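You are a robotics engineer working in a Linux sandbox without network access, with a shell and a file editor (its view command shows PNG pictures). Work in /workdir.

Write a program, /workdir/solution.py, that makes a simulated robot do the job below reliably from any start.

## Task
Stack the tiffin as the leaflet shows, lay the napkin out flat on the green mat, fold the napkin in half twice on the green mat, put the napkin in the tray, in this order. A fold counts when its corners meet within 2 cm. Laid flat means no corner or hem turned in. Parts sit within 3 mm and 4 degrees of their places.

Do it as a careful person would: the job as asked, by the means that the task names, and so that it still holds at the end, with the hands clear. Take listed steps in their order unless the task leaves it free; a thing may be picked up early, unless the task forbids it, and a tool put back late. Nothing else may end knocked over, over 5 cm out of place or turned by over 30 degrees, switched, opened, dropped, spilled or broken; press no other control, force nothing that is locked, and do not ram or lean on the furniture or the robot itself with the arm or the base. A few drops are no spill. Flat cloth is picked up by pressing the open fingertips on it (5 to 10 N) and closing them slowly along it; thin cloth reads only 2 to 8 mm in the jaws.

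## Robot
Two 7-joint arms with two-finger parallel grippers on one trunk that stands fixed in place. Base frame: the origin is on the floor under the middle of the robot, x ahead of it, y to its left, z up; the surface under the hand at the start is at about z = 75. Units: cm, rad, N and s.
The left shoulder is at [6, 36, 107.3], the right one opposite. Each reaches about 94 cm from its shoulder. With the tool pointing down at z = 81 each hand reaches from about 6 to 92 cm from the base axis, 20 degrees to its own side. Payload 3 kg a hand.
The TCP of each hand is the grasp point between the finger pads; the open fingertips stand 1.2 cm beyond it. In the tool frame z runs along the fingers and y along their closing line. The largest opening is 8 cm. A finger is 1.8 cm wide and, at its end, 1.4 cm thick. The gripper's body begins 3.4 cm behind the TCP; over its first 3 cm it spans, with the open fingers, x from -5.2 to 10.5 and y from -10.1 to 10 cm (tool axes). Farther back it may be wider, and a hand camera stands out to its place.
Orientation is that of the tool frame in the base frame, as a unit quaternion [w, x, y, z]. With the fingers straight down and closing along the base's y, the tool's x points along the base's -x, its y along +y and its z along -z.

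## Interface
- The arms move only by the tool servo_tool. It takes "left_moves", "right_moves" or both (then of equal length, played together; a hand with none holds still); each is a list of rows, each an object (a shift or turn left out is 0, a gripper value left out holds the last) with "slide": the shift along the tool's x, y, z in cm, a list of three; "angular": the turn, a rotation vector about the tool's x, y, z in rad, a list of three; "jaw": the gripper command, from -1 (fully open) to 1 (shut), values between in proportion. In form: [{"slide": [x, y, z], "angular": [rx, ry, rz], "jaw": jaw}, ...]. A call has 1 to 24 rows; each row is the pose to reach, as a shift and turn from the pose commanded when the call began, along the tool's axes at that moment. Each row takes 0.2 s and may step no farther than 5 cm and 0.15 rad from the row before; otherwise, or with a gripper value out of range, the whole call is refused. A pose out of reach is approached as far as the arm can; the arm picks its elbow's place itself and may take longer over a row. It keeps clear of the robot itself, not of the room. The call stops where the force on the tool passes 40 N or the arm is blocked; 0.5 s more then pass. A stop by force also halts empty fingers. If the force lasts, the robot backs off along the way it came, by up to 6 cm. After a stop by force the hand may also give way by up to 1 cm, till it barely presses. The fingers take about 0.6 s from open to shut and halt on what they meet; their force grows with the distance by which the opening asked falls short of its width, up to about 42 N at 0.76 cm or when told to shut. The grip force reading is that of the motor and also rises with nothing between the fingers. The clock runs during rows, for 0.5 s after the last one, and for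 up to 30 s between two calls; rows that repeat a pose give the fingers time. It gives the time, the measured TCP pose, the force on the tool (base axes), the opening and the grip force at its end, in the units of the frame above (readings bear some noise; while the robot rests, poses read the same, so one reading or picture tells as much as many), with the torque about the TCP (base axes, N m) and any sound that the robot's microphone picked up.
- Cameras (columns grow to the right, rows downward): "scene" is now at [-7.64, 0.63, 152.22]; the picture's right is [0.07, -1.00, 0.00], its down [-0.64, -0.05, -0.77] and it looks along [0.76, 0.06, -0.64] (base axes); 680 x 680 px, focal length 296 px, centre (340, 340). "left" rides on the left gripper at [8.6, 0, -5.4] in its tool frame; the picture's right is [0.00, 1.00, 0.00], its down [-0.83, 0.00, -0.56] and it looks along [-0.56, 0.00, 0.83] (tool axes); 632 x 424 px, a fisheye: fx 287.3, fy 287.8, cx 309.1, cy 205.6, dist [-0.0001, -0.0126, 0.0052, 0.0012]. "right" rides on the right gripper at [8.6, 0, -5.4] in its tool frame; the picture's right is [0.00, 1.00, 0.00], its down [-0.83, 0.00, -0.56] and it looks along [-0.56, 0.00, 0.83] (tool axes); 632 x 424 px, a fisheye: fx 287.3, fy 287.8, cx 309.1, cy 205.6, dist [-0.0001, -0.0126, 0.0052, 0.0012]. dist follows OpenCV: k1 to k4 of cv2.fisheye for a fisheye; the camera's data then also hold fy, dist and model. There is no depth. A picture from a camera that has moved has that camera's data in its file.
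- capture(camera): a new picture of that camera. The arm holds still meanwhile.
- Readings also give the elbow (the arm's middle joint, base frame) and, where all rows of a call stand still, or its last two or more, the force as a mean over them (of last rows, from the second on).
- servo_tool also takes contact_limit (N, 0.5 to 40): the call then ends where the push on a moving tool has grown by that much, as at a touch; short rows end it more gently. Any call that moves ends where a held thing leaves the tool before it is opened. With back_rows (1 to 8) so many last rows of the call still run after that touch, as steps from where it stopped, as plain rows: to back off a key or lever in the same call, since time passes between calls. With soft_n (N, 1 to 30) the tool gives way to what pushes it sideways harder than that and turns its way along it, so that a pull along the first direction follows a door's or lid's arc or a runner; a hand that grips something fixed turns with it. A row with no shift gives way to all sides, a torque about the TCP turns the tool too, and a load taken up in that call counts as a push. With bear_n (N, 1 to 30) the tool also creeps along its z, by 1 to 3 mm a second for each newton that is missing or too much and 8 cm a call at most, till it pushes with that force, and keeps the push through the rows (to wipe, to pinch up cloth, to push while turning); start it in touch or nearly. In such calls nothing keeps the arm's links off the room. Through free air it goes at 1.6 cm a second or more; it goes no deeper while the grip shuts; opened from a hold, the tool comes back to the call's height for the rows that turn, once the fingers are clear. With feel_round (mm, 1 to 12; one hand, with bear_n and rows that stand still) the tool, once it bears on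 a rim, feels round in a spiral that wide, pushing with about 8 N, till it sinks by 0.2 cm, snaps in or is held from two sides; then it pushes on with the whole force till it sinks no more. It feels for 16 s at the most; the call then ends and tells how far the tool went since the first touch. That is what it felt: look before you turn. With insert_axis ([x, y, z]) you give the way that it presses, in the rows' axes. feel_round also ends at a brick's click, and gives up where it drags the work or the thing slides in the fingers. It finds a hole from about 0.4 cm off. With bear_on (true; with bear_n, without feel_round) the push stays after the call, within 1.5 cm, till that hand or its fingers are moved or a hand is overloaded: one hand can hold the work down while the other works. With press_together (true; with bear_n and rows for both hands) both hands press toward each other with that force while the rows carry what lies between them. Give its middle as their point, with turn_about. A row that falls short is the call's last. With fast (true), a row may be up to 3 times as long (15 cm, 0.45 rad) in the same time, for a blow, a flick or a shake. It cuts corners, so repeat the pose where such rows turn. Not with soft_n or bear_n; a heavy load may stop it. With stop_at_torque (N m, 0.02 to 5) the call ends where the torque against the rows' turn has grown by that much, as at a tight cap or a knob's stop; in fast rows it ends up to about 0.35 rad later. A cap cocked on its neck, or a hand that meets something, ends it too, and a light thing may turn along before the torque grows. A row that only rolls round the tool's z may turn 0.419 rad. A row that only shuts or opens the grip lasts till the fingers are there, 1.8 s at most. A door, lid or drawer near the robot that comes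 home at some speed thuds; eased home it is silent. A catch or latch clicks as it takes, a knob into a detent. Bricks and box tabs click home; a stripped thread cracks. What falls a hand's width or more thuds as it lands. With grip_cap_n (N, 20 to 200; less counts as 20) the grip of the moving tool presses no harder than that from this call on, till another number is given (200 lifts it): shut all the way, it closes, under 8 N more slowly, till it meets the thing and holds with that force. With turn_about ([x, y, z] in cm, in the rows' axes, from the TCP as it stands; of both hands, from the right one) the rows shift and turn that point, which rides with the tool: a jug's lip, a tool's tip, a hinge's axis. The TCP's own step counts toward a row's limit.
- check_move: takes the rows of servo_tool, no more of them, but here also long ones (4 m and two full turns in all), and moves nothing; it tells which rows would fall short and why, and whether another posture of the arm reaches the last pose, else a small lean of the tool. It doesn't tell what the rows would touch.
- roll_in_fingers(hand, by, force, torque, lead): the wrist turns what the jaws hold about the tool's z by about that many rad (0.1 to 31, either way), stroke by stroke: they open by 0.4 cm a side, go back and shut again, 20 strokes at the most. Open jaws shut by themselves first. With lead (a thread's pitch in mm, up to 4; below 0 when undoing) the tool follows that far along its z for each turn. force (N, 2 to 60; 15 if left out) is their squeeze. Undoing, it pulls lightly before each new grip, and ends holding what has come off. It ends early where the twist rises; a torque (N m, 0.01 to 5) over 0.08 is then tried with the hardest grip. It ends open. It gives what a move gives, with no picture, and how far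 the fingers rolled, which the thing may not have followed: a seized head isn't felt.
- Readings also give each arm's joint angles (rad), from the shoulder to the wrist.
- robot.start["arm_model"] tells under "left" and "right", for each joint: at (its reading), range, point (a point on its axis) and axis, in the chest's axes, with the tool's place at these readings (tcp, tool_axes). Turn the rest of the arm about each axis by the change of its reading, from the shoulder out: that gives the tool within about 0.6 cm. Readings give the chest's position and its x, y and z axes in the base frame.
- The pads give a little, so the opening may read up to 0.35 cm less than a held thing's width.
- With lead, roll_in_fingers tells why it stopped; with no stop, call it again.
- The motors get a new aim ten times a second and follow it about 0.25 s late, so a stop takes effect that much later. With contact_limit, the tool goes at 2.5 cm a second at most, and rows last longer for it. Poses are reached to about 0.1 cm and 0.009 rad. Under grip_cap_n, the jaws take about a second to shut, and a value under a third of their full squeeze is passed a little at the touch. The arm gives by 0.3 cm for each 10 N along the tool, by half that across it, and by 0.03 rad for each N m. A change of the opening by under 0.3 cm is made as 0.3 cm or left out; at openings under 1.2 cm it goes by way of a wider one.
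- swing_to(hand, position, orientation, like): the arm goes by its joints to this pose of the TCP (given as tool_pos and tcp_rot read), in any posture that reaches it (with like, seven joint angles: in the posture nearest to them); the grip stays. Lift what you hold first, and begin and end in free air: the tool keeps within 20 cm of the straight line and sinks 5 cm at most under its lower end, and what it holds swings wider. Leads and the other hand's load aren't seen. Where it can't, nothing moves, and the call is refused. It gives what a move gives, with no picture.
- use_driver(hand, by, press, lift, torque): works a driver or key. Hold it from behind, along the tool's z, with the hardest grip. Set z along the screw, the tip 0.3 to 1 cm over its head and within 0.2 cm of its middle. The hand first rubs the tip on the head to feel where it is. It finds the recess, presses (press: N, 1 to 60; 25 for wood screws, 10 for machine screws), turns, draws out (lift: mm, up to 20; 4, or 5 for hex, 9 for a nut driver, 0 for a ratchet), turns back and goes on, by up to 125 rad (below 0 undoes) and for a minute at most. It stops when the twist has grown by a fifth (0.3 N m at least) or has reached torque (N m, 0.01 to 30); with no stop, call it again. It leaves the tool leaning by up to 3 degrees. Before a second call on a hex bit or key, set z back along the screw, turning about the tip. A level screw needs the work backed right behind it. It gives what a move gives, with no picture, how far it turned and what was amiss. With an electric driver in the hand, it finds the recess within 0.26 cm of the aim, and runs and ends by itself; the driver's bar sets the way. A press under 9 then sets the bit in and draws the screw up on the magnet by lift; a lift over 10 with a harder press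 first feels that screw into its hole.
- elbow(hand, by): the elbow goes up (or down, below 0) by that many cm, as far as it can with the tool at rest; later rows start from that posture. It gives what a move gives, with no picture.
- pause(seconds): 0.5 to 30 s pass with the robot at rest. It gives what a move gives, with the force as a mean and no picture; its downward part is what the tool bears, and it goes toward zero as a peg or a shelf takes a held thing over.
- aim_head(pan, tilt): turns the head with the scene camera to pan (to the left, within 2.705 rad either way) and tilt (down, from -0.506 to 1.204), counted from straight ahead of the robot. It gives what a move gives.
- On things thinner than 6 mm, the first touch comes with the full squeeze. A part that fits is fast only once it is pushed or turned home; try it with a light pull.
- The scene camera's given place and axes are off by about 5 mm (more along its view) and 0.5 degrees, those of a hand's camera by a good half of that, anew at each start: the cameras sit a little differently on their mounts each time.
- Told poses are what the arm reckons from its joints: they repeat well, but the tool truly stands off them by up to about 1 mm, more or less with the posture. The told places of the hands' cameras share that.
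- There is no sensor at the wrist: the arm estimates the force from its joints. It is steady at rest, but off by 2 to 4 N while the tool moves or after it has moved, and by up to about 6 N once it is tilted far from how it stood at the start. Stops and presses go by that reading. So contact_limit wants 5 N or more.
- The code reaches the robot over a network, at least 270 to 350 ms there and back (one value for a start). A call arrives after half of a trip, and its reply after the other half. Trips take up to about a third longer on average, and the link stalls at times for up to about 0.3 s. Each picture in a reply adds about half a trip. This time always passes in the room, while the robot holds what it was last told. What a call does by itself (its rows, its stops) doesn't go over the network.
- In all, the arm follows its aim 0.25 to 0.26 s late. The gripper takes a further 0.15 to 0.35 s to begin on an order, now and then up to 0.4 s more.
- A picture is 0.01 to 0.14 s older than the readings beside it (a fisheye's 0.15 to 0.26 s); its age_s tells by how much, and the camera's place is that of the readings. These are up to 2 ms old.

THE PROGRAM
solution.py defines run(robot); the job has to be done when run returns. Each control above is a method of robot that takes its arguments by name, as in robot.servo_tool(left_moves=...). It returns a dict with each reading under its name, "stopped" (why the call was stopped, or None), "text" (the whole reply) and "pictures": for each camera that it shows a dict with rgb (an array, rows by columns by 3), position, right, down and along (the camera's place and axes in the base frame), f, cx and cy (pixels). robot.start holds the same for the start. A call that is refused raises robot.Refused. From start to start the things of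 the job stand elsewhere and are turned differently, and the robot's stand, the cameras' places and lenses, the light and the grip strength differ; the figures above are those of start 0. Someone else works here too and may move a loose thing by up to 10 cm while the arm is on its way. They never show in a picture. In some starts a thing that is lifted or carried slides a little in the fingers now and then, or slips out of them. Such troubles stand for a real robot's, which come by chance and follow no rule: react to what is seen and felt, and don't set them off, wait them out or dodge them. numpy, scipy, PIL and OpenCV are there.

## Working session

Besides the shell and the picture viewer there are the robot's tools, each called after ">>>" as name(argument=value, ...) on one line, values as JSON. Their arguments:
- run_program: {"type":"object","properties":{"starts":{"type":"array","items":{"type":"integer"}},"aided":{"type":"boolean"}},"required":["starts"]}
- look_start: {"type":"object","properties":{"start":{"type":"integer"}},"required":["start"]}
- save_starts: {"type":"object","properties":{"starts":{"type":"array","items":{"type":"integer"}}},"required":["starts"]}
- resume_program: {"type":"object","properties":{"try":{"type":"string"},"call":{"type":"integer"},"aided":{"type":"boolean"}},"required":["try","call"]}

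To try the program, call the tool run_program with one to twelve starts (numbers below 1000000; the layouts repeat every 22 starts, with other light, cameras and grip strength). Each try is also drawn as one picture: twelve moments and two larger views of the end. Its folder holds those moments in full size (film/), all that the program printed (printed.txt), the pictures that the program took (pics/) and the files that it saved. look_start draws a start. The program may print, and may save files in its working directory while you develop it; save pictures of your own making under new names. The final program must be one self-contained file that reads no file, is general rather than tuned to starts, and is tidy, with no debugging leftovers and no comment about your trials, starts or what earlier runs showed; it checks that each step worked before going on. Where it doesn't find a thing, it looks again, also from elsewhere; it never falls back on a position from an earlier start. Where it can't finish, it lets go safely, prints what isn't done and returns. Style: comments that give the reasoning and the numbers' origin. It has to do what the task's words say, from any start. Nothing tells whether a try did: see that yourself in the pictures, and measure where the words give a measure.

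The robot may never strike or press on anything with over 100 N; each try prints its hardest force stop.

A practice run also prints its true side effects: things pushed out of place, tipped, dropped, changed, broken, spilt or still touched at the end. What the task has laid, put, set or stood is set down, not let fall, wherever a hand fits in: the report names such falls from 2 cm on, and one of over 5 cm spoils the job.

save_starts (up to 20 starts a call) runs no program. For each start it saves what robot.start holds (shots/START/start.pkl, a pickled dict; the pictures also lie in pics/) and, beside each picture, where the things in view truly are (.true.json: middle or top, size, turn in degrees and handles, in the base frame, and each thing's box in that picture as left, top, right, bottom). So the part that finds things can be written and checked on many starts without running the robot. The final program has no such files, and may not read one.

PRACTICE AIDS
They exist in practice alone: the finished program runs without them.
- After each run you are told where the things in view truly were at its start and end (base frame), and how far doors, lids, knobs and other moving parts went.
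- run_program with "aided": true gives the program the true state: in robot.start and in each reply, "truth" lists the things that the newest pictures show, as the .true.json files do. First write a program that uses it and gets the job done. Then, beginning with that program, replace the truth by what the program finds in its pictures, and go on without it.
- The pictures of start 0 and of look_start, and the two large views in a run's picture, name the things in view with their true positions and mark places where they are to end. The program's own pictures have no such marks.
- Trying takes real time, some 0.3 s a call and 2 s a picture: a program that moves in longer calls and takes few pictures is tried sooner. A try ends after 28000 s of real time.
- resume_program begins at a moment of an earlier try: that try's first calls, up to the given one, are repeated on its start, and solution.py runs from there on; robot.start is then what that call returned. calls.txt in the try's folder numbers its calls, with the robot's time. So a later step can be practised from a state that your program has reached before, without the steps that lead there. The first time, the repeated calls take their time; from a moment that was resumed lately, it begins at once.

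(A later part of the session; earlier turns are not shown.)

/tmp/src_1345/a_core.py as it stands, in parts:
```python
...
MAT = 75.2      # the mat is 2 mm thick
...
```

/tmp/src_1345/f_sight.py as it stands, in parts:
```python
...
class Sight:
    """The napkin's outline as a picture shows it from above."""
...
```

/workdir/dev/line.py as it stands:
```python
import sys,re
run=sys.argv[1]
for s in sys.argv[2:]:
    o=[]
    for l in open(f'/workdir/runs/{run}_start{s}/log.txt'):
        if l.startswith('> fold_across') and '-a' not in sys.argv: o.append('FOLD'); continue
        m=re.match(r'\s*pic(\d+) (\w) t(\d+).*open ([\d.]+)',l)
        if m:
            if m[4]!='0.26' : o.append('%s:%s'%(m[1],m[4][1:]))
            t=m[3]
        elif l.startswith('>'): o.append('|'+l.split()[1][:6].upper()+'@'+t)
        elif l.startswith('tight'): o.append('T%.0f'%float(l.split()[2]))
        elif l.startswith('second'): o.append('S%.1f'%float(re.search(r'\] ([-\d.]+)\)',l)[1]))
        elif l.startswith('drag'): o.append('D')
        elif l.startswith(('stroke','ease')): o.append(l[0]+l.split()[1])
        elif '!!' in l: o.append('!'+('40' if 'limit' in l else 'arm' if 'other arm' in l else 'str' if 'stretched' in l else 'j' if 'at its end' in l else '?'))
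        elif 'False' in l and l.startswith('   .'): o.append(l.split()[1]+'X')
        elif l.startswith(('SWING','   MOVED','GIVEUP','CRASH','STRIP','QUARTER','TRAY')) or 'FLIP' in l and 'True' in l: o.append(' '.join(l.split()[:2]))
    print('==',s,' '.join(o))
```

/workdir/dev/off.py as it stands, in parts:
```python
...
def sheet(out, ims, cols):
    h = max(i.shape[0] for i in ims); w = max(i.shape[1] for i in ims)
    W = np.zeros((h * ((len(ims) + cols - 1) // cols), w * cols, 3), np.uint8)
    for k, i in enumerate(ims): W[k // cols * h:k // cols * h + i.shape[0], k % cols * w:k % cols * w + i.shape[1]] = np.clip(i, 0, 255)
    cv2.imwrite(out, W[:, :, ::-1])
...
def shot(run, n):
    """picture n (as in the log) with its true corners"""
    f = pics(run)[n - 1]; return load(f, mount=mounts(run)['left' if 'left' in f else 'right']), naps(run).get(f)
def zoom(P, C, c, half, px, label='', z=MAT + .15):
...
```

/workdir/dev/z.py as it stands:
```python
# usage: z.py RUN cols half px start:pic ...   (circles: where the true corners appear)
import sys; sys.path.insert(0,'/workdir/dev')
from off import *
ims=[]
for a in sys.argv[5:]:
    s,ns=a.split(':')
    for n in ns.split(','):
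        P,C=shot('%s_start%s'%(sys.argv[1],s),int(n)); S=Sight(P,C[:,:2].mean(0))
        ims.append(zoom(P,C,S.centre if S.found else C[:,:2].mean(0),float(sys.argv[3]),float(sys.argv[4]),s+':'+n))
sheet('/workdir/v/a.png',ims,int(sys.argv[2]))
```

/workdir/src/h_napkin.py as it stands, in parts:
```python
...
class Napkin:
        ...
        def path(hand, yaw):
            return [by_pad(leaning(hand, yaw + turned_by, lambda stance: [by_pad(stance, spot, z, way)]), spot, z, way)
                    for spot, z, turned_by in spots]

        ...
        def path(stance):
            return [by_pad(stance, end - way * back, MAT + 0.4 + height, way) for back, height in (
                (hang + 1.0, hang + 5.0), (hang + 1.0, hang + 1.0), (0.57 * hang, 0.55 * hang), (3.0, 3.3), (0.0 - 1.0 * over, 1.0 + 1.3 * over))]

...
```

>>> run_program(starts=[143,145,146,147,149,150,153,154,156,161,173,133], aided=true)

```text
start 143: the program ran to its end; ended at 770 s after 286 calls; force stops 0; side effects: none; picture: runs/075_start143/film.png
truly, at the start (base frame, cm): rice tin middle [57.8, 55.1, 77.3], turned -117.0 degrees; dal tin middle [72.6, 37.0, 77.3], turned -90.0 degrees; stew tin middle [70.9, 50.3, 77.3], turned -94.0 degrees; tiffin lid middle [83.8, 43.1, 76.7], turned -94.0 degrees; napkin middle [84.3, -23.9, 76.7], its own corners [[83.0, -14.0, 75.3], [88.5, -20.9, 75.1], [91.6, -30.3, 75.1], [76.7, -23.1, 75.1]], 26% lying open; green mat top [66.5, 12.5, 75.2], turned 90.0 degrees; tray top [61.3, -19.1, 75.5], turned -84.0 degrees; tray middle [61.3, -19.1, 76.4], turned -84.0 degrees; tiffin carrier middle [58.7, 37.0, 82.0], turned -90.0 degrees
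truly, at the end (base frame, cm): rice tin middle [57.8, 55.1, 77.3], turned -117.0 degrees; dal tin middle [72.6, 37.0, 77.3], turned -90.0 degrees; stew tin middle [70.9, 50.3, 77.3], turned -94.0 degrees; tiffin lid middle [83.8, 43.1, 76.7], turned -94.0 degrees; napkin middle [71.7, 10.7, 75.9], its own corners [[70.7, 22.6, 76.0], [72.3, 17.5, 75.7], [55.2, 5.9, 77.0], [76.0, -2.2, 76.6]], 42% lying open; green mat top [66.5, 12.5, 75.2], turned 90.0 degrees; tray top [62.7, -20.1, 75.5], turned -85.0 degrees; tiffin leaflet middle [93.7, 14.5, 88.3], turned -90.0 degrees; tiffin carrier middle [58.7, 37.0, 82.0], turned -90.0 degrees; tray middle [62.7, -20.1, 76.4], turned -85.0 degrees

start 145: the program ran to its end; ended at 774 s after 281 calls; force stops 0; side effects: none; picture: runs/075_start145/film.png
truly, at the start (base frame, cm): rice tin middle [56.9, 41.1, 77.3], turned -65.0 degrees; dal tin middle [72.1, 27.1, 77.3], turned -92.0 degrees; stew tin middle [71.7, 43.7, 77.3], turned -87.0 degrees; tiffin lid middle [84.9, 37.3, 76.7], turned -71.0 degrees; napkin middle [84.3, -33.9, 76.7], its own corners [[83.0, -24.0, 75.3], [88.5, -30.8, 75.1], [91.6, -40.3, 75.1], [76.8, -33.1, 75.1]], 26% lying open; green mat top [66.5, 2.5, 75.2], turned 90.0 degrees; tray top [57.4, -31.5, 75.5], turned -71.0 degrees; tiffin carrier middle [58.7, 27.0, 82.0], turned -90.0 degrees; tray middle [57.4, -31.5, 76.4], turned -71.0 degrees; spice scoop middle [59.0, 58.0, 75.5], turned -20.0 degrees
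truly, at the end (base frame, cm): rice tin middle [56.9, 41.1, 77.3], turned -65.0 degrees; dal tin middle [72.1, 27.1, 77.3], turned -92.0 degrees; stew tin middle [71.7, 43.7, 77.3], turned -87.0 degrees; tiffin lid middle [84.9, 37.3, 76.7], turned -71.0 degrees; napkin middle [66.5, 1.8, 75.4], its own corners [[54.8, 16.8, 76.1], [81.0, 12.8, 76.4], [78.8, -13.0, 75.3], [52.9, -9.0, 75.5]], 95% lying open; green mat top [66.5, 2.5, 75.2], turned 90.0 degrees; tray top [57.4, -31.5, 75.5], turned -71.0 degrees; salt cup middle [58.0, 66.5, 77.0], turned -90.0 degrees; turmeric cup middle [58.0, 75.5, 77.0], turned -90.0 degrees; spice scoop middle [59.0, 58.0, 75.5], turned -20.0 degrees; tiffin leaflet middle [92.8, 5.2, 88.3], turned -90.0 degrees; spice box lid middle [73.5, 69.0, 76.8], turned -90.0 degrees; tiffin carrier middle [58.7, 27.0, 82.0], turned -90.0 degrees; spice box middle [66.0, 92.5, 77.3], turned -90.0 degrees; tray middle [57.4, -31.5, 76.4], turned -71.0 degrees

start 146: the program ran to its end; ended at 506 s after 197 calls; force stops 0; side effects: none; picture: runs/075_start146/film.png
truly, at the start (base frame, cm): rice tin middle [50.0, 41.2, 77.3], turned -125.0 degrees; dal tin middle [72.6, 27.0, 77.3], turned -90.0 degrees; stew tin middle [68.5, 40.6, 77.3], turned -85.0 degrees; tiffin lid middle [83.7, 33.0, 76.7], turned -85.0 degrees; napkin middle [84.3, -33.9, 76.7], its own corners [[83.0, -24.0, 75.3], [88.5, -30.9, 75.1], [91.6, -40.3, 75.1], [76.7, -33.1, 75.1]], 26% lying open; green mat top [66.5, 2.5, 75.2], turned 90.0 degrees; tray top [60.7, -32.6, 75.5], turned -77.0 degrees; tiffin carrier middle [58.7, 27.0, 82.0], turned -90.0 degrees; tray middle [60.7, -32.6, 76.4], turned -77.0 degrees
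truly, at the end (base frame, cm): rice tin middle [50.0, 41.2, 77.3], turned -125.0 degrees; dal tin middle [72.6, 27.0, 77.3], turned -90.0 degrees; stew tin middle [68.5, 40.6, 77.3], turned -85.0 degrees; tiffin lid middle [83.7, 33.0, 76.7], turned -85.0 degrees; napkin middle [60.8, -33.2, 76.0], its own corners [[67.1, -39.5, 75.8], [67.0, -39.4, 75.9], [68.0, -38.4, 77.2], [68.9, -32.1, 76.4]], 28% lying open; green mat top [66.5, 2.5, 75.2], turned 90.0 degrees; tray top [60.8, -32.6, 75.5], turned -77.0 degrees; tray middle [60.8, -32.6, 76.4], turned -77.0 degrees; salt cup middle [58.1, 66.5, 77.0], turned -90.0 degrees; turmeric cup middle [58.1, 75.5, 77.0], turned -90.0 degrees; spice scoop middle [59.1, 58.0, 75.5], turned -20.0 degrees; spice box lid middle [73.5, 69.0, 76.8], turned -90.0 degrees; spice box middle [66.0, 92.5, 77.3], turned -90.0 degrees

start 147: the program ran to its end; ended at 832 s after 303 calls; force stops 0; side effects: none; picture: runs/075_start147/film.png
truly, at the start (base frame, cm): rice tin middle [53.0, 41.4, 77.3], turned -115.0 degrees; dal tin middle [72.5, 27.0, 77.3], turned -90.0 degrees; stew tin middle [69.9, 43.9, 77.3], turned -119.0 degrees; tiffin lid middle [85.2, 37.8, 76.7], turned -119.0 degrees; napkin middle [84.3, -33.9, 76.7], its own corners [[83.0, -24.0, 75.3], [88.5, -30.8, 75.1], [91.6, -40.3, 75.1], [76.8, -33.1, 75.1]], 26% lying open; green mat top [66.5, 2.5, 75.2], turned 90.0 degrees; tray top [60.7, -30.2, 75.5], turned -74.0 degrees; tiffin carrier middle [58.7, 27.0, 82.0], turned -90.0 degrees; tray middle [60.7, -30.2, 76.4], turned -74.0 degrees
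truly, at the end (base frame, cm): rice tin middle [53.0, 41.4, 77.3], turned -115.0 degrees; dal tin middle [72.5, 27.0, 77.3], turned -90.0 degrees; stew tin middle [69.9, 43.9, 77.3], turned -119.0 degrees; tiffin lid middle [85.2, 37.8, 76.7], turned -119.0 degrees; napkin middle [65.3, 1.6, 75.5], its own corners [[79.6, -11.4, 75.3], [76.6, 14.2, 77.1], [51.1, 14.1, 76.3], [52.7, -11.9, 75.9]], 89% lying open; green mat top [66.5, 2.5, 75.2], turned 90.0 degrees; tray top [60.7, -30.2, 75.5], turned -74.0 degrees; salt cup middle [58.0, 66.5, 77.0], turned -90.0 degrees; turmeric cup middle [58.0, 75.5, 77.0], turned -90.0 degrees; spice scoop middle [59.0, 58.0, 75.5], turned -20.0 degrees; spice box lid middle [73.5, 69.0, 76.8], turned -90.0 degrees; tiffin leaflet middle [93.2, 3.3, 88.3], turned -90.0 degrees; tiffin carrier middle [58.7, 27.0, 82.0], turned -90.0 degrees; spice box middle [66.0, 92.5, 77.3], turned -90.0 degrees; tray middle [60.7, -30.2, 76.4], turned -74.0 degrees

start 149: the program ran to its end; ended at 738 s after 278 calls; force stops 1, the hardest at 40 N; side effects: none; picture: runs/075_start149/film.png
truly, at the start (base frame, cm): rice tin middle [57.0, 41.1, 77.3], turned -71.0 degrees; dal tin middle [71.0, 27.0, 77.3], turned -91.0 degrees; stew tin middle [70.7, 43.7, 77.3], turned -99.0 degrees; tiffin lid middle [85.7, 34.8, 76.7], turned -59.0 degrees; napkin middle [84.3, -33.9, 76.7], its own corners [[83.0, -24.0, 75.3], [88.5, -30.9, 75.1], [91.6, -40.3, 75.1], [76.7, -33.1, 75.1]], 26% lying open; green mat top [66.5, 2.5, 75.2], turned 90.0 degrees; tray top [54.1, -32.8, 75.5], turned -98.0 degrees; tiffin carrier middle [58.7, 27.0, 82.0], turned -90.0 degrees; tray middle [54.1, -32.8, 76.4],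 turned -98.0 degrees
truly, at the end (base frame, cm): rice tin middle [57.0, 41.1, 77.3], turned -71.0 degrees; dal tin middle [71.0, 27.0, 77.3], turned -91.0 degrees; stew tin middle [70.7, 43.7, 77.3], turned -99.0 degrees; tiffin lid middle [85.7, 34.8, 76.7], turned -59.0 degrees; napkin middle [64.5, 1.1, 75.4], its own corners [[51.2, -12.3, 75.3], [77.8, -12.6, 75.6], [77.8, 14.9, 76.1], [52.6, 13.0, 75.3]], 95% lying open; green mat top [66.5, 2.5, 75.2], turned 90.0 degrees; tray top [54.1, -32.8, 75.5], turned -98.0 degrees; salt cup middle [58.1, 66.5, 77.0], turned -90.0 degrees; turmeric cup middle [58.1, 75.5, 77.0], turned -90.0 degrees; spice scoop middle [59.1, 58.0, 75.5], turned -20.0 degrees; spice box lid middle [73.5, 69.0, 76.8], turned -90.0 degrees; tiffin leaflet middle [92.5, 3.7, 88.3], turned -90.0 degrees; tiffin carrier middle [58.7, 27.0, 82.0], turned -90.0 degrees; spice box middle [66.0, 92.5, 77.3], turned -90.0 degrees; tray middle [54.1, -32.8, 76.4], turned -98.0 degrees

start 150: the program ran to its end; ended at 703 s after 258 calls; force stops 0; side effects: none; picture: runs/075_start150/film.png
truly, at the start (base frame, cm): rice tin middle [49.7, 53.4, 77.3], turned -84.0 degrees; dal tin middle [71.8, 38.1, 77.3], turned -92.0 degrees; stew tin middle [69.8, 51.9, 77.3], turned -65.0 degrees; tiffin lid middle [85.3, 47.4, 76.7], turned -109.0 degrees; napkin middle [84.3, -23.9, 76.7], its own corners [[83.0, -14.0, 75.3], [88.5, -20.8, 75.1], [91.6, -30.3, 75.1], [76.8, -23.1, 75.1]], 26% lying open; green mat top [66.5, 12.5, 75.2], turned 90.0 degrees; tray top [61.6, -19.5, 75.5], turned -79.0 degrees; tray middle [61.6, -19.5, 76.4], turned -79.0 degrees; tiffin carrier middle [58.7, 37.0, 82.0],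 turned -90.0 degrees
truly, at the end (base frame, cm): rice tin middle [49.7, 53.4, 77.3], turned -84.0 degrees; dal tin middle [71.8, 38.1, 77.3], turned -92.0 degrees; stew tin middle [69.8, 51.9, 77.3], turned -65.0 degrees; tiffin lid middle [85.3, 47.4, 76.7], turned -109.0 degrees; napkin middle [69.9, 11.4, 75.5], its own corners [[75.4, 25.2, 76.0], [75.6, -2.2, 75.3], [76.5, -2.5, 76.2], [76.5, 24.3, 77.0]], 49% lying open; green mat top [66.5, 12.5, 75.2], turned 90.0 degrees; tray top [61.6, -19.5, 75.5], turned -79.0 degrees; tiffin leaflet middle [92.9, 14.1, 88.3], turned -91.0 degrees; tiffin carrier middle [58.7, 37.0, 82.0], turned -90.0 degrees; tray middle [61.6, -19.5, 76.4], turned -79.0 degrees

start 153: the program ran to its end; ended at 768 s after 303 calls; force stops 2, the hardest at 40 N; side effects: none; picture: runs/075_start153/film.png
truly, at the start (base frame, cm): rice tin middle [54.2, 42.7, 77.3], turned -75.0 degrees; dal tin middle [71.7, 27.8, 77.3], turned -84.0 degrees; stew tin middle [68.4, 41.6, 77.3], turned -68.0 degrees; tiffin lid middle [84.0, 33.4, 76.7], turned -91.0 degrees; napkin middle [84.3, -33.9, 76.7], its own corners [[83.0, -24.0, 75.3], [88.5, -30.8, 75.1], [91.6, -40.3, 75.1], [76.8, -33.1, 75.1]], 26% lying open; green mat top [66.5, 2.5, 75.2], turned 90.0 degrees; tray top [58.2, -30.9, 75.5], turned -67.0 degrees; tiffin carrier middle [58.7, 27.0, 82.0], turned -90.0 degrees; tray middle [58.2, -30.9, 76.4], turned -67.0 degrees; spice scoop middle [59.0, 58.0, 75.5], turned -20.0 degrees
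truly, at the end (base frame, cm): rice tin middle [54.2, 42.7, 77.3], turned -75.0 degrees; dal tin middle [71.7, 27.8, 77.3], turned -84.0 degrees; stew tin middle [68.4, 41.6, 77.3], turned -68.0 degrees; tiffin lid middle [84.0, 33.4, 76.7], turned -91.0 degrees; napkin middle [59.1, -11.3, 76.9], its own corners [[51.6, -11.9, 76.2], [56.3, -14.0, 76.6], [52.3, -15.4, 76.5], [53.7, -10.0, 78.4]], 17% lying open; green mat top [66.5, 2.5, 75.2], turned 90.0 degrees; tray top [58.2, -30.9, 75.5], turned -67.0 degrees; salt cup middle [58.0, 66.5, 77.0], turned -90.0 degrees; turmeric cup middle [58.0, 75.5, 77.0], turned -90.0 degrees; spice scoop middle [59.0, 58.0, 75.5], turned -20.0 degrees; tray middle [58.2, -30.9, 76.4], turned -67.0 degrees; spice box lid middle [73.5, 69.0, 76.8], turned -90.0 degrees; spice box middle [66.0, 92.5, 77.3], turned -90.0 degrees; tiffin leaflet middle [92.8, 4.8, 88.3], turned -89.0 degrees; tiffin carrier middle [58.7, 27.0, 82.0], turned -90.0 degrees

start 154: the program ran to its end; ended at 719 s after 256 calls; force stops 0; side effects: none; picture: runs/075_start154/film.png
truly, at the start (base frame, cm): rice tin middle [54.9, 39.4, 77.3], turned -90.0 degrees; dal tin middle [72.2, 27.0, 77.3], turned -91.0 degrees; stew tin middle [66.4, 43.2, 77.3], turned -89.0 degrees; tiffin lid middle [85.0, 38.6, 76.7], turned -87.0 degrees; napkin middle [84.3, -33.9, 76.7], its own corners [[83.0, -24.0, 75.3], [88.5, -30.8, 75.1], [91.6, -40.3, 75.1], [76.8, -33.1, 75.1]], 26% lying open; green mat top [66.5, 2.5, 75.2], turned 90.0 degrees; tray top [56.5, -30.0, 75.5], turned -106.0 degrees; tiffin carrier middle [58.7, 27.0, 82.0], turned -90.0 degrees; tray middle [56.5, -30.0, 76.4], turned -106.0 degrees
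truly, at the end (base frame, cm): rice tin middle [54.9, 39.4, 77.3], turned -90.0 degrees; dal tin middle [72.2, 27.0, 77.3], turned -91.0 degrees; stew tin middle [66.4, 43.2, 77.3], turned -89.0 degrees; tiffin lid middle [85.0, 38.6, 76.7], turned -87.0 degrees; napkin middle [64.3, 2.2, 75.4], its own corners [[51.1, 14.7, 75.3], [51.0, -10.9, 76.0], [77.3, -11.3, 75.9], [77.0, 15.2, 77.0]], 92% lying open; green mat top [66.5, 2.5, 75.2], turned 90.0 degrees; tray top [56.5, -30.0, 75.5], turned -106.0 degrees; salt cup middle [58.0, 66.5, 77.0], turned -90.0 degrees; turmeric cup middle [58.0, 75.5, 77.0], turned -90.0 degrees; spice scoop middle [59.0, 58.0, 75.5], turned -20.0 degrees; spice box lid middle [73.5, 69.0, 76.8], turned -90.0 degrees; tiffin leaflet middle [93.7, 4.5, 88.3], turned -90.0 degrees; tiffin carrier middle [58.7, 27.0, 82.0], turned -90.0 degrees; spice box middle [66.0, 92.5, 77.3], turned -90.0 degrees; tray middle [56.5, -30.0, 76.4], turned -106.0 degrees

start 156: the program ran to its end; ended at 668 s after 260 calls; force stops 1, the hardest at 40 N; side effects: none; picture: runs/075_start156/film.png
truly, at the start (base frame, cm): rice tin middle [56.4, 43.0, 77.3], turned -68.0 degrees; dal tin middle [72.5, 27.0, 77.3], turned -90.0 degrees; stew tin middle [70.7, 41.3, 77.3], turned -95.0 degrees; tiffin lid middle [84.5, 35.0, 76.7], turned -77.0 degrees; napkin middle [84.3, -33.9, 76.7], its own corners [[83.0, -24.0, 75.3], [88.5, -30.8, 75.1], [91.6, -40.3, 75.1], [76.8, -33.1, 75.1]], 26% lying open; green mat top [66.5, 2.5, 75.2], turned 90.0 degrees; tray top [59.4, -30.8, 75.5], turned -108.0 degrees; tiffin carrier middle [58.7, 27.0, 82.0], turned -90.0 degrees; tray middle [59.4, -30.8, 76.4],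 turned -108.0 degrees; spice scoop middle [59.0, 58.0, 75.5], turned -20.0 degrees; salt cup middle [58.0, 66.5, 77.0], turned -90.0 degrees
truly, at the end (base frame, cm): rice tin middle [56.4, 43.0, 77.3], turned -68.0 degrees; dal tin middle [72.5, 27.0, 77.3], turned -90.0 degrees; stew tin middle [70.7, 41.3, 77.3], turned -95.0 degrees; tiffin lid middle [84.5, 35.0, 76.7], turned -77.0 degrees; napkin middle [57.3, -29.7, 76.1], its own corners [[65.4, -22.5, 76.3], [64.8, -22.9, 76.2], [62.4, -23.8, 75.9], [60.7, -26.3, 76.5]], 27% lying open; green mat top [66.5, 2.5, 75.2], turned 90.0 degrees; tray top [59.4, -30.8, 75.5], turned -108.0 degrees; tray middle [59.4, -30.8, 76.4], turned -108.0 degrees; salt cup middle [58.0, 66.5, 77.0], turned -90.0 degrees; turmeric cup middle [58.0, 75.5, 77.0], turned -90.0 degrees; spice scoop middle [59.0, 58.0, 75.5], turned -20.0 degrees; spice box lid middle [73.5, 69.0, 76.8], turned -90.0 degrees; spice box middle [66.0, 92.5, 77.3], turned -90.0 degrees

start 161: the program ran to its end; ended at 771 s after 280 calls; force stops 1, the hardest at 40 N; side effects: none; picture: runs/075_start161/film.png
truly, at the start (base frame, cm): rice tin middle [54.2, 51.6, 77.3], turned -97.0 degrees; dal tin middle [72.6, 37.0, 77.3], turned -90.0 degrees; stew tin middle [68.6, 53.9, 77.3], turned -72.0 degrees; tiffin lid middle [84.0, 49.1, 76.7], turned -97.0 degrees; napkin middle [84.3, -23.9, 76.7], its own corners [[83.0, -14.0, 75.3], [88.5, -20.9, 75.1], [91.6, -30.3, 75.1], [76.7, -23.1, 75.1]], 26% lying open; green mat top [66.5, 12.5, 75.2], turned 90.0 degrees; tray top [52.4, -21.6, 75.5], turned -118.0 degrees; tiffin carrier middle [58.7, 37.0, 82.0], turned -90.0 degrees; tray middle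 [52.4, -21.6, 76.4], turned -118.0 degrees; spice scoop middle [59.1, 68.0, 75.5], turned -20.0 degrees
truly, at the end (base frame, cm): rice tin middle [54.2, 51.6, 77.3], turned -97.0 degrees; dal tin middle [72.6, 37.0, 77.3], turned -90.0 degrees; stew tin middle [68.6, 53.9, 77.3], turned -72.0 degrees; tiffin lid middle [84.0, 49.1, 76.7], turned -97.0 degrees; napkin middle [66.0, 10.5, 75.4], its own corners [[79.8, -1.8, 75.3], [79.4, 23.4, 75.3], [52.5, 24.2, 76.1], [54.0, -1.8, 75.3]], 95% lying open; green mat top [66.5, 12.5, 75.2], turned 90.0 degrees; tray top [52.4, -21.6, 75.5], turned -118.0 degrees; tiffin leaflet middle [92.8, 15.9, 88.3], turned -89.0 degrees; tiffin carrier middle [58.7, 37.0, 82.0], turned -90.0 degrees; tray middle [52.4, -21.6, 76.4], turned -118.0 degrees

start 173: the program ran to its end; ended at 767 s after 270 calls; force stops 1, the hardest at 40 N; side effects: none; picture: runs/075_start173/film.png
truly, at the start (base frame, cm): rice tin middle [54.1, 61.7, 77.3], turned -89.0 degrees; dal tin middle [72.5, 47.0, 77.3], turned -90.0 degrees; stew tin middle [66.6, 62.6, 77.3], turned -98.0 degrees; tiffin lid middle [79.9, 61.8, 76.7], turned -96.0 degrees; napkin middle [84.3, -13.9, 76.7], its own corners [[83.0, -4.0, 75.3], [88.5, -10.8, 75.1], [91.6, -20.3, 75.1], [76.8, -13.1, 75.1]], 26% lying open; green mat top [66.5, 22.5, 75.2], turned 90.0 degrees; tray top [54.8, -12.6, 75.5], turned -121.0 degrees; tray middle [54.8, -12.6, 76.4], turned -121.0 degrees; spice scoop middle [59.0, 78.0, 75.5], turned -20.0 degrees; salt cup middle [58.0, 86.5, 77.0], turned -90.0 degrees
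truly, at the end (base frame, cm): rice tin middle [54.1, 61.7, 77.3], turned -89.0 degrees; dal tin middle [72.5, 47.0, 77.3], turned -90.0 degrees; stew tin middle [66.6, 62.6, 77.3], turned -98.0 degrees; tiffin lid middle [79.9, 61.8, 76.7], turned -96.0 degrees; napkin middle [67.9, 17.2, 75.8], its own corners [[57.7, 12.0, 75.3], [79.0, 9.1, 76.0], [78.8, 29.1, 78.4], [57.5, 28.7, 75.3]], 64% lying open; green mat top [66.5, 22.5, 75.2], turned 90.0 degrees; tray top [54.8, -12.6, 75.5], turned -121.0 degrees; tiffin leaflet middle [93.1, 24.2, 88.3], turned -88.0 degrees; tiffin carrier middle [58.7, 47.0, 82.0], turned -90.0 degrees; tray middle [54.8, -12.6, 76.4], turned -121.0 degrees

start 133: the program ran to its end; ended at 684 s after 250 calls; force stops 0; side effects: none; picture: runs/075_start133/film.png
truly, at the start (base frame, cm): rice tin middle [45.2, 27.4, 77.3], turned -92.0 degrees; dal tin middle [71.8, 16.8, 77.3], turned -92.0 degrees; stew tin middle [69.9, 31.5, 77.3], turned -76.0 degrees; tiffin lid middle [84.2, 28.3, 76.7], turned -78.0 degrees; napkin middle [84.4, -43.9, 76.7], its own corners [[83.0, -34.0, 75.3], [88.5, -40.8, 75.1], [91.6, -50.3, 75.1], [76.8, -43.1, 75.1]], 26% lying open; green mat top [66.6, -7.5, 75.2], turned 90.0 degrees; tray top [60.5, -39.4, 75.5], turned -93.0 degrees; tiffin carrier middle [58.7, 17.0, 82.0], turned -90.0 degrees; tray middle [60.5, -39.4, 76.4], turned -93.0 degrees; spice scoop middle [59.0, 48.0, 75.5], turned -20.0 degrees; salt cup middle [58.0, 56.5, 77.0], turned -90.0 degrees
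truly, at the end (base frame, cm): rice tin middle [45.2, 27.4, 77.3], turned -92.0 degrees; dal tin middle [71.8, 16.8, 77.3], turned -92.0 degrees; stew tin middle [69.9, 31.5, 77.3], turned -76.0 degrees; tiffin lid middle [84.2, 28.3, 76.7], turned -78.0 degrees; napkin middle [65.8, -8.9, 75.4], its own corners [[79.7, -21.3, 75.3], [77.6, 3.0, 75.3], [52.2, 4.5, 75.3], [53.4, -22.5, 75.4]], 94% lying open; green mat top [66.6, -7.5, 75.2], turned 90.0 degrees; tray top [60.5, -39.4, 75.5], turned -93.0 degrees; turmeric cup middle [58.0, 65.5, 77.0], turned -90.0 degrees; salt cup middle [58.0, 56.5, 77.0], turned -90.0 degrees; spice box lid middle [73.5, 59.0, 76.8], turned -90.0 degrees; spice scoop middle [59.0, 48.0, 75.5], turned -20.0 degrees; tiffin leaflet middle [93.7, -5.5, 88.3], turned -90.0 degrees; spice box middle [66.0, 82.5, 77.3], turned -90.0 degrees; tiffin carrier middle [58.7, 17.0, 82.0], turned -90.0 degrees; tray middle [60.5, -39.4, 76.4], turned -93.0 degrees; cumin cup middle [67.0, 99.5, 77.0], turned -90.0 degrees
```

```bash
cd /workdir; python3 dev/line.py 075 143 145 146 147 149 150 153 154 156 161 173 133 | cut -c1-420
```

```text
== 143 |OPEN_U@55 12:.34 S0.8 T24 13:.74 14:.76 |TURN_O@152 T22 15:.94 FOLD 16:.49 |FOLD_A@311 D |PUT_IN@413 20:.2 21:.23 22:.24 23:.24 TRAY True 24:.24 MOVED tray 25:.2 26:.14 27:.18 28:.19 29:.19 30:.19 31:.19 32:.19 |OPEN_U@579 33:.2 34:.21 35:.21 |OPEN_U@627 36:.41 S0.6 T26 37:.52 S0.8 T24 38:.42 GIVEUP time
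== 145 |OPEN_U@55 12:.33 S0.4 T30 13:.48 S0.9 T27 14:.33 |OPEN_U@197 15:.28 S0.0 T25 16:.4 S0.7 T24 17:.32 18:.32 |OPEN_U@343 19:.33 S0.3 T27 20:.64 21:.65 |TURN_O@446 T22 22:.92 s30 s33 e41 23:.91 e29 s36 24:.9 |TURN_O@629 T23 25:.94 e42 e28 s14 26:.95 GIVEUP time
== 146 |OPEN_U@55 12:.33 S0.9 T28 13:.44 S0.8 T23 14:.71 |TURN_O@193 T23 15:.97 e28 16:.97 FOLD 17:.5 |FOLD_A@356 |PUT_IN@443 20:.22 21:.27 22:.28 23:.28 TRAY True 24:.28 25:.28 26:.28 |OPEN_U@505 GIVEUP the
== 147 |OPEN_U@55 12:.36 S0.9 T30 13:.47 S0.8 gatherX 14:.44 S0.4 T24 15:.93 |TURN_O@215 T22 16:.94 s0 e42 17:.96 FOLD !? layX STRIP REJECTED 18:.49 19:.49 |OPEN_U@378 20:.38 S0.8 T24 21:.29 S0.8 T23 22:.5 |OPEN_U@511 23:.34 S0.3 T30 24:.42 S0.6 T21 25:.71 |TURN_O@656 T21 26:.87 s54 s50 s46 e28 27:.9 s0 28:.89 GIVEUP time
== 149 |OPEN_U@54 12:.4 S0.9 T30 13:.43 S0.9 T24 14:.66 |TURN_O@190 |OPEN_U@190 15:.47 S0.8 T30 16:.49 S1.0 T25 17:.84 |TURN_O@337 !40 T23 18:.97 s0 19:.96 s55 20:.96 |TURN_O@461 T21 21:.93 s42 s31 s35 MOVED tiffin 22:.92 e40 e27 23:.93 e29 e27 |TURN_O@636 T23 24:.96 s0 25:.95 GIVEUP time
== 150 |OPEN_U@55 12:.38 S0.9 T23 13:.42 14:.43 |OPEN_U@151 15:.29 S0.0 T26 16:.41 17:.48 18:.48 |OPEN_U@256 19:.45 S0.9 T24 FLIP left 20:.68 SWING left 21:.69 |TURN_O@362 T23 22:.93 e28 s40 s0 23:.94 e29 24:.95 |TURN_O@529 T23 25:.94 s14 26:.93 FOLD 27:.49 GIVEUP time
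== 153 |OPEN_U@54 12:.4 S0.9 T30 13:.48 S0.9 T24 14:.58 |TURN_O@193 |OPEN_U@193 15:.38 S0.0 T28 16:.41 S0.9 T22 17:.84 |TURN_O@341 T23 18:.97 FOLD 19:.5 |FOLD_A@485 20:.25 |PUT_IN@570 21:.25 22:.18 23:.22 24:.23 25:.23 TRAY True 26:.23 27:.2 28:.13 29:.2 30:.21 31:.21 !40 !40 32:.18 33:.11 34:.17 35:.17 36:.17 37:.17 GIVEUP time
== 154 |OPEN_U@55 12:.42 S0.9 T30 13:.44 S0.4 T20 14:.74 |TURN_O@196 |OPEN_U@196 15:.45 S0.9 T24 16:.5 S1.0 T24 17:.39 18:.39 |OPEN_U@347 19:.35 S0.7 T30 20:.43 S0.8 T22 21:.71 |TURN_O@489 |OPEN_U@489 22:.43 S0.3 T24 23:.71 24:.72 |TURN_O@592 T21 25:.93 26:.93 27:.93 28:.93 29:.93 30:.93 31:.93 s14 32:.92 GIVEUP time
== 156 |OPEN_U@55 12:.43 S0.3 T24 13:.82 14:.84 |TURN_O@154 T23 15:.98 s14 16:.97 |TURN_O@260 T20 17:.93 |TURN_O@338 !40 T23 18:.98 s14 19:.96 FOLD 20:.51 |FOLD_A@508 |PUT_IN@594 23:.23 24:.25 25:.27 26:.27 TRAY True 27:.27 28:.27 29:.27 GIVEUP time
== 161 |OPEN_U@55 12:.33 S0.5 T30 13:.47 S0.9 T24 14:.46 |OPEN_U@195 15:.37 S0.5 T28 16:.35 S0.9 T20 FLIP left SWING left 17:.37 |OPEN_U@345 18:.39 S0.8 T30 19:.45 S0.0 T22 20:.88 |TURN_O@488 T23 21:.97 e29 22:.95 s34 23:.95 |TURN_O@613 !40 T23 24:.89 s35 s31 s39 s14 25:.95 GIVEUP time
== 173 SWING left |OPEN_U@62 12:.39 S0.9 !40 T30 13:.44 S0.8 gatherX !arm 14:.43 S0.3 !arm gatherX !arm SWING right 15:.44 |OPEN_U@192 16:.42 S0.9 T24 17:.73 18:.75 |TURN_O@295 |OPEN_U@295 19:.32 S0.5 T22 21:.28 22:.28 |OPEN_U@401 23:.29 S0.8 T24 24:.3 25:.34 26:.34 |OPEN_U@508 27:.28 S0.4 T23 28:.27 29:.28 30:.28 |OPEN_U@622 31:.3 S0.0 T27 32:.37 S0.1 FLIP left T19 33:.64 GIVEUP time
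== 133 |OPEN_U@54 12:.3 S0.8 T24 13:.22 S0.3 T19 !arm !arm layX 14:.24 |OPEN_U@191 15:.31 S0.3 T29 16:.36 17:.39 18:.39 |OPEN_U@295 19:.37 20:.38 |OPEN_U@344 21:.36 SWING right 22:.36 |OPEN_U@396 23:.34 24:.37 25:.37 |OPEN_U@447 26:.4 S0.0 T25 27:.61 28:.66 |TURN_O@550 T22 29:.95 e30 s14 e42 30:.94 GIVEUP time
```

```bash
cd /workdir; python3 dev/f2.py 075 | grep -v "gather True" | cut -c1-175; grep -h -E "MOVED|CRASH|GIVEUP" runs/075_*/log.txt
```

```text
== 143 flat p15 z(NR,FR,FL,NL) [0.3 0.3 0.1 0.9] shear -0.1 gaps(NL,NR,FR,FL) 0.46 0. 0.56 0.93
  strip p16 top-bot R 1.0,1.1,0.2 L 0.4,-0.1,0.0 | Q [26.65 12.42 27.2 13.4 ] [0.08 0.22 0.7 0.92] 0.63 S 1.0 -0.61 
     fold_along left [0. 0. 0. 0.01 0. 0. ] 5.8 -1.0
  quart p17 xy 1.0 3d 1.7 top 1.6 | 0.0,0.0,1.5 -0.2,0.7,1.3 0.2,0.7,0.1 -0.1,1.0,0.1 | Q [12.5 12.87 13.39 12.27] [0.16 0.03 0.64 0.32] 0.27 S 1.0 1.16 [ 0.58 -0.05 0.28 0.18
     drag [0.37 0.96]
  quart p18 xy 0.6 3d 1.6 top 1.6 | 0.0,0.0,1.6 -0.4,0.2,1.3 0.0,0.2,0.1 -0.3,0.5,0.1 | Q [12.62 12.83 13.04 12.3 ] [0.15 0.06 0.52 0.29] 0.26 S 1.0 0.53 [ 0.42 0.07 0.12 0.29
     carry T -1.0
  @ taken p20 xy 0.7 3d 1.8 top 3.7 | 0.0,0.0,1.8 -0.4,0.1,1.4 0.2,0.4,0.1 0.1,0.6,0.1
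  @ release p21 xy 0.9 3d 1.8 top 3.7 | 0.0,0.0,2.0 -0.8,0.4,1.7 -0.3,0.8,0.4 -0.3,0.3,0.4
  quart p23 xy 1.0 3d 1.9 top 3.0 | 0.0,0.0,2.0 -0.9,0.4,1.6 -0.5,0.8,0.4 -0.7,0.2,0.4 | Q [11.42 10.86 13.38 13.66] [0.29 0.06 0.46 1.19] 1.3 laid 9.73 ([ 61.4 -19.07] 0.11)
     TRAY True
     carry O over 75.5
  @ taken p25 xy 1.9 3d 2.6 top 4.3 | 0.0,0.0,2.2 -0.7,-0.3,2.3 -0.9,0.1,0.4 -1.6,-1.0,0.4
  @ hanging p26 xy 2.2 3d 2.5 top 25.4 | 0.0,0.0,23.1 -0.6,-0.1,23.4 -1.2,0.0,21.4 -2.0,-0.8,21.8
  @ release p27 xy 1.6 3d 2.3 top 6.4 | 0.0,0.0,4.4 -0.3,0.5,4.4 0.8,1.4,4.0 0.0,1.6,2.8
  quart p29 xy 2.0 3d 3.0 top 3.9 | 0.0,0.0,-0.1 -0.5,1.1,0.3 -1.0,1.0,2.0 1.0,1.4,2.3 | Q [13.91 13.18 10.45 9.5 ] [1.18 0.67 0.27 1.19] 1.08 True
     carry O same 75.2
  quart p31 xy 2.0 3d 3.0 top 3.9 | 0.0,0.0,-0.1 -0.5,1.1,0.3 -1.0,1.0,2.0 1.0,1.4,2.3 | Q [13.62 12.86 9.98 9.55] [1.13 0.62 0.19 1.12] 1.28 False
== 146 flat p16 z(NR,FR,FL,NL) [0.1 0.1 0.9 0.7] shear -1.2 gaps(NL,NR,FR,FL) 0.55 0.6 0.76 0. 
  strip p17 top-bot R 0.9,-1.5,-0.4 L 0.8,-1.0,1.0 | Q [26.27 13.13 27.56 13.15] [0.23 0.13 0.62 0.74] 0.42 S 1.0 -1.63 
     fold_along left [ 0. 0. 0. -0. 0. -0.] 5.8 1.0
  quart p18 xy 2.3 3d 2.3 top 1.6 | 0.0,0.0,0.5 1.1,-2.0,0.2 0.8,-1.9,0.4 1.1,-0.8,1.5 | Q [12.58 12.86 13.68 12.36] [0.14 0.16 0.61 0.24] 0.21 S 1.0 1.03 [ 0.29 0.09 -0.01 1.
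     carry T 1.0
  @ taken p20 xy 2.7 3d 2.8 top 3.6 | 0.0,0.0,0.6 -1.5,-2.3,0.1 -1.6,-2.2,0.2 -0.2,-2.1,1.0
  @ release p21 xy 8.2 3d 8.3 top 4.2 | 0.0,0.0,1.2 -2.6,-7.8,0.4 -2.8,-7.7,0.6 -1.4,-6.9,1.1
  quart p23 xy 7.6 3d 7.6 top 2.1 | 0.0,0.0,1.2 -1.8,-7.4,0.6 -1.9,-7.3,0.7 -0.9,-6.3,2.0 | Q [12.77 13.14 15.92 13.4 ] [1.46 0.69 0.9 1.24] 1.58 laid 8.39 ([ 60.84 -32.68] 0.
     TRAY True
     carry O same 75.5
  quart p25 xy 7.6 3d 7.6 top 2.1 | 0.0,0.0,1.2 -1.8,-7.4,0.6 -1.9,-7.3,0.7 -0.9,-6.3,2.0 | Q [12.6 13.23 16.18 13.47] [1.37 0.58 0.92 1.29] 1.57 False
== 147 flat p17 z(NR,FR,FL,NL) [0.1 1.5 0.3 0.1] shear 0.5 gaps(NL,NR,FR,FL) 0.45 0.18 0.88 0.5 
     STRIP REJECTED
== 150 flat p26 z(NR,FR,FL,NL) [1.4 0.8 1.1 0.1] shear -1.2 gaps(NL,NR,FR,FL) 0.82 0.72 0.12 0.36
  strip p27 top-bot R 0.9,-0.3,0.9 L 1.1,-0.9,1.0 | Q [26.62 12.61 27.05 11.64] [0.12 0.25 0.01 0.2 ] 0.85 S 1.0 -0.92 
== 153 flat p18 z(NR,FR,FL,NL) [0.3 1.2 0.7 1.2] shear 1.1 gaps(NL,NR,FR,FL) 0.43 0.45 0.79 0.26
  strip p19 top-bot R -0.8,1.2,1.2 L 1.4,1.2,1.0 | Q [26.88 13.46 26.88 13.33] [0.1 0.03 0.68 0.18] 0.37 S 1.0 -0.02 
     fold_along right [ 0. 0. 0. -0.01 0.04 -0. ] 5.8 -1.0
  quart p20 xy 3.1 3d 3.1 top 1.7 | 0.0,0.0,0.7 -2.2,-1.7,0.3 0.5,-0.2,0.6 -0.9,-1.7,0.0 | Q [12.82 12.7 13.12 12.7 ] [0.31 0.14 0.13 0.58] 0.27 S 1.0 0.75 [ 0.51 -0.53 0.21 -
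     carry T -1.0
  @ taken p22 xy 2.9 3d 3.1 top 4.4 | 0.0,0.0,1.2 -1.8,-1.3,0.4 0.7,0.2,1.5 -0.3,-1.1,0.0
  @ release p23 xy 3.3 3d 3.3 top 3.6 | 0.0,0.0,1.0 -1.3,-2.3,0.5 0.3,0.6,1.0 -0.2,0.2,0.4
  quart p25 xy 3.3 3d 3.4 top 2.9 | 0.0,0.0,1.2 -1.4,-2.3,0.5 0.1,0.6,1.3 -0.3,0.1,0.4 | Q [12.06 10.91 13.31 12.37] [0.11 0.11 0.21 0.79] 1.23 laid 9.4 ([ 58.26 -30.93] 0.4)
     TRAY True
     carry O same 75.5
  @ taken p27 xy 3.7 3d 3.8 top 4.5 | 0.0,0.0,2.4 -0.6,-3.3,1.8 0.4,0.3,1.3 0.0,-0.5,0.4
  @ hanging p28 xy 3.5 3d 3.8 top 25.6 | 0.0,0.0,23.4 -2.2,-2.5,23.7 0.3,-0.1,22.2 -0.6,-0.8,21.5
  @ release p29 xy 3.4 3d 3.7 top 4.1 | 0.0,0.0,1.5 -2.2,-2.6,2.1 -0.3,0.1,0.4 -2.4,-0.5,0.1
  quart p30 xy 4.3 3d 4.3 top 3.5 | 0.0,0.0,0.1 -3.2,-2.8,0.8 -0.5,-0.4,0.3 -3.9,0.1,0.3 | Q [13.23 12.31 9.65 12.57] [0.99 0.91 0.77 0.44] 1.07 True
     carry O over 75.2
  @ taken p32 xy 3.7 3d 3.7 top 4.1 | 0.0,0.0,0.2 -2.6,-2.5,1.2 0.0,0.1,1.2 -1.5,-1.1,0.1
  @ hanging p33 xy 3.7 3d 3.7 top 25.2 | 0.0,0.0,22.7 -2.6,-2.6,23.0 -0.1,0.0,23.7 -1.3,-1.0,22.2
  @ release p34 xy 3.5 3d 4.2 top 6.0 | 0.0,0.0,4.5 1.0,-2.9,2.1 -0.4,0.3,4.5 0.5,0.2,2.0
  quart p36 xy 5.6 3d 5.9 top 5.9 | 0.0,0.0,1.3 4.0,1.4,1.4 -0.7,3.5,1.0 1.4,5.4,3.2 | Q [11.99 9.51 9.51 11.87] [1.64 1.01 2.16 1.23] 0.85 True
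== 156 flat p19 z(NR,FR,FL,NL) [0.4 0.6 0.2 0.1] shear -1.8 gaps(NL,NR,FR,FL) 0.55 1.77 0.14 0.84
  strip p20 top-bot R 1.5,-1.1,1.7 L 0.4,-0.6,0.3 | Q [26.94 12.95 27.55 12.74] [0.12 0.14 0.1 0.37] 0.37 S 1.0 -0.62 
     fold_along right [0. 0. 0. 0.01 0.04 0. ] 5.8 -1.0
  quart p21 xy 2.0 3d 2.2 top 1.3 | 0.0,0.0,1.0 0.8,1.8,0.1 0.9,0.5,0.1 0.8,1.0,0.1 | Q [12.78 13.21 13.23 13.17] [0.13 0.18 0.09 0.42] 0.28 S 1.0 1.02 [ 0.48 -0.9 0.18 -0.66 
     carry T -1.0
  @ taken p23 xy 3.5 3d 3.6 top 3.5 | 0.0,0.0,0.9 2.0,1.9,0.3 2.7,1.0,0.3 3.3,1.3,0.3
  @ release p24 xy 6.1 3d 6.1 top 4.5 | 0.0,0.0,1.2 1.4,2.4,0.6 4.4,3.0,0.9 5.1,3.3,1.1
  quart p26 xy 6.0 3d 6.0 top 2.9 | 0.0,0.0,1.3 1.7,2.5,0.7 4.1,3.4,1.0 4.7,3.8,1.1 | Q [13.68 11.85 14.17 13.44] [0.17 0.41 0.12 0.51] 1.61 laid 9.82 ([ 59.51 -30.63] -0.3)
     TRAY True
     carry O over 75.5
  quart p28 xy 6.0 3d 6.0 top 2.9 | 0.0,0.0,1.3 1.7,2.5,0.7 4.1,3.4,1.0 4.7,3.8,1.1 | Q [13.96 12.02 14.07 13.43] [0.16 0.42 0.23 0.46] 1.53 False
GIVEUP time
   MOVED tray ((61.4 -19.1 76.4) 502.8) (62.8 -20.1 76.4) 510.9
GIVEUP time
GIVEUP time
GIVEUP the napkin is out of reach
GIVEUP time
   MOVED tiffin leaflet ((92.3 3.7 88.3) 590.1) (92.5 3.7 88.3) 594.8
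GIVEUP time
GIVEUP time
GIVEUP time
GIVEUP time
GIVEUP time
GIVEUP time
GIVEUP time
```

```bash
cd /workdir; rm -f v/a.png; python3 - <<'E'
import sys; sys.path.insert(0,'dev')
from off import *
ims=[]
for s,ns in ((143,(18,20,23,29)),(146,(18,20,23,25)),(153,(20,22,25,30)),(156,(21,23,24,26))):
    for n in ns:
        P,C=shot('075_start%d'%s,n)
        if P.position[2]<90:
            im=cv2.imread(P.path+'.png')[:,:,::-1]; ims.append(cv2.resize(im,None,fx=0.55,fy=0.55))
        else:
            S=Sight(P,C[:,:2].mean(0)); ims.append(zoom(P,C,S.centre if S.found else C[:,:2].mean(0),13,10,'%d:%d'%(s,n),z=MAT+0.7))
sheet('v/a.png',ims,4)
E
for s in 143 146 153 156; do grep -E "^across" runs/075_start$s/log.txt | head -1; done
```

```text
across right [0.   0.   0.   0.83 0.   0.  ] 2.7 [66.08 13.54]
across right [0.   0.   0.   0.73 0.   0.  ] 2.4 [ 65.42 -10.45]
across right [0.   0.   0.   0.82 0.   0.  ] 2.7 [65.79  3.98]
across right [0.   0.   0.   0.82 0.   0.  ] 2.7 [64.72  4.08]
```

View /workdir/v/a.png

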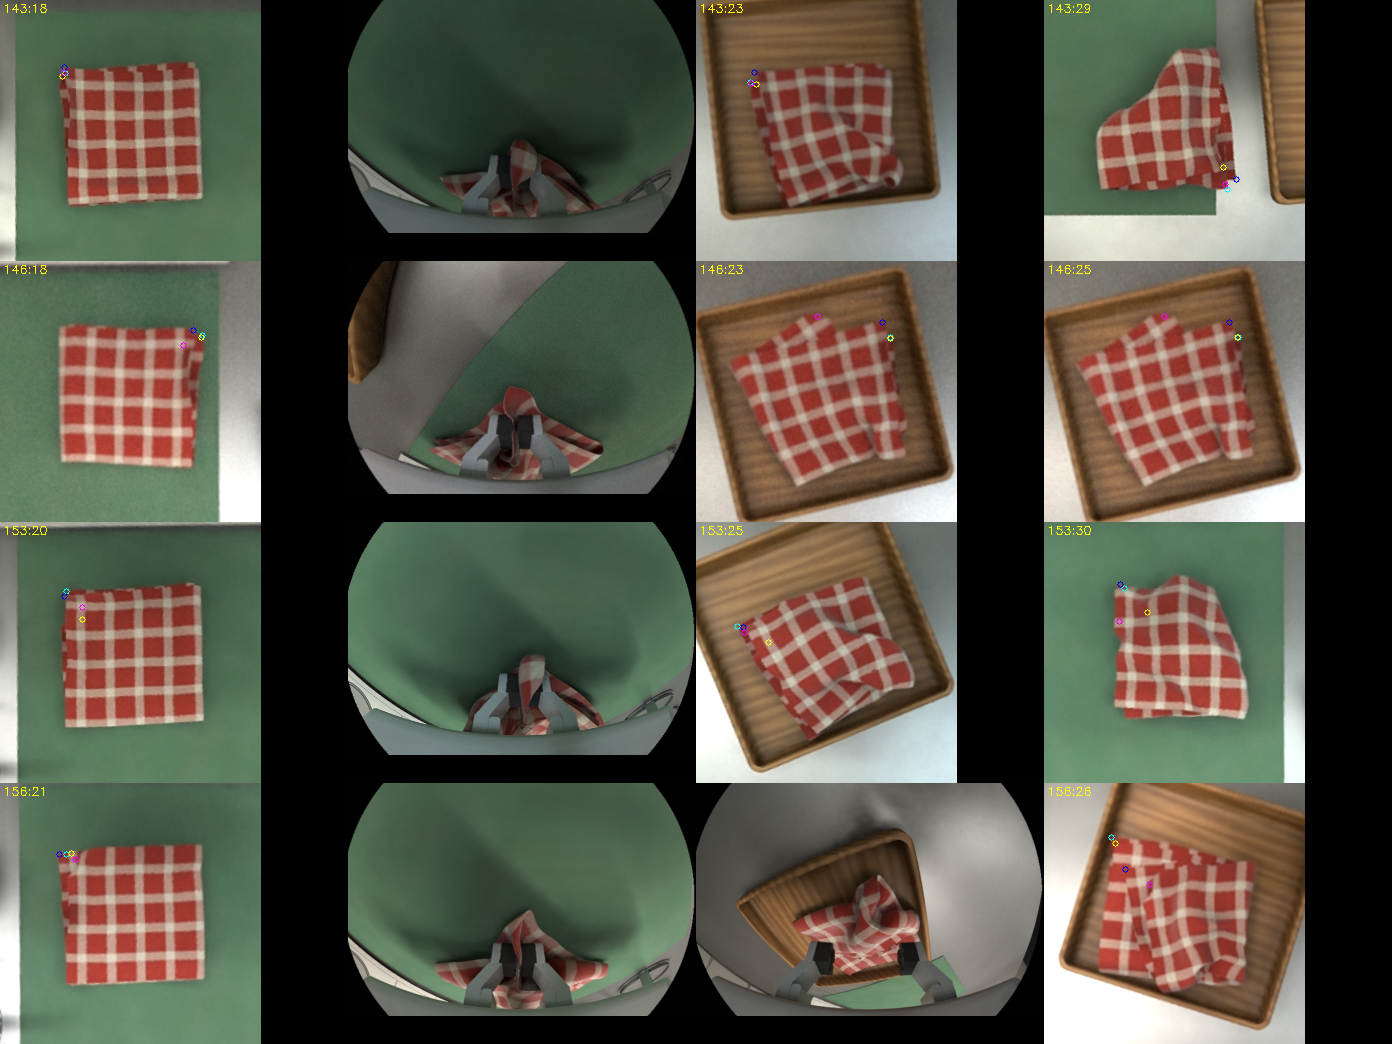

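```bash
cd /workdir; rm -f v/a.png; python3 dev/z.py 075 6 21 5.6 149:14 153:14 154:14,21 173:18 143:14 145:13,14,16,17 150:13,17 154:16,17 161:13,14,16,17 133:12,13,16,19 173:23,24,27 147:20,21,22 >/dev/null
```

```text
(no output)
```

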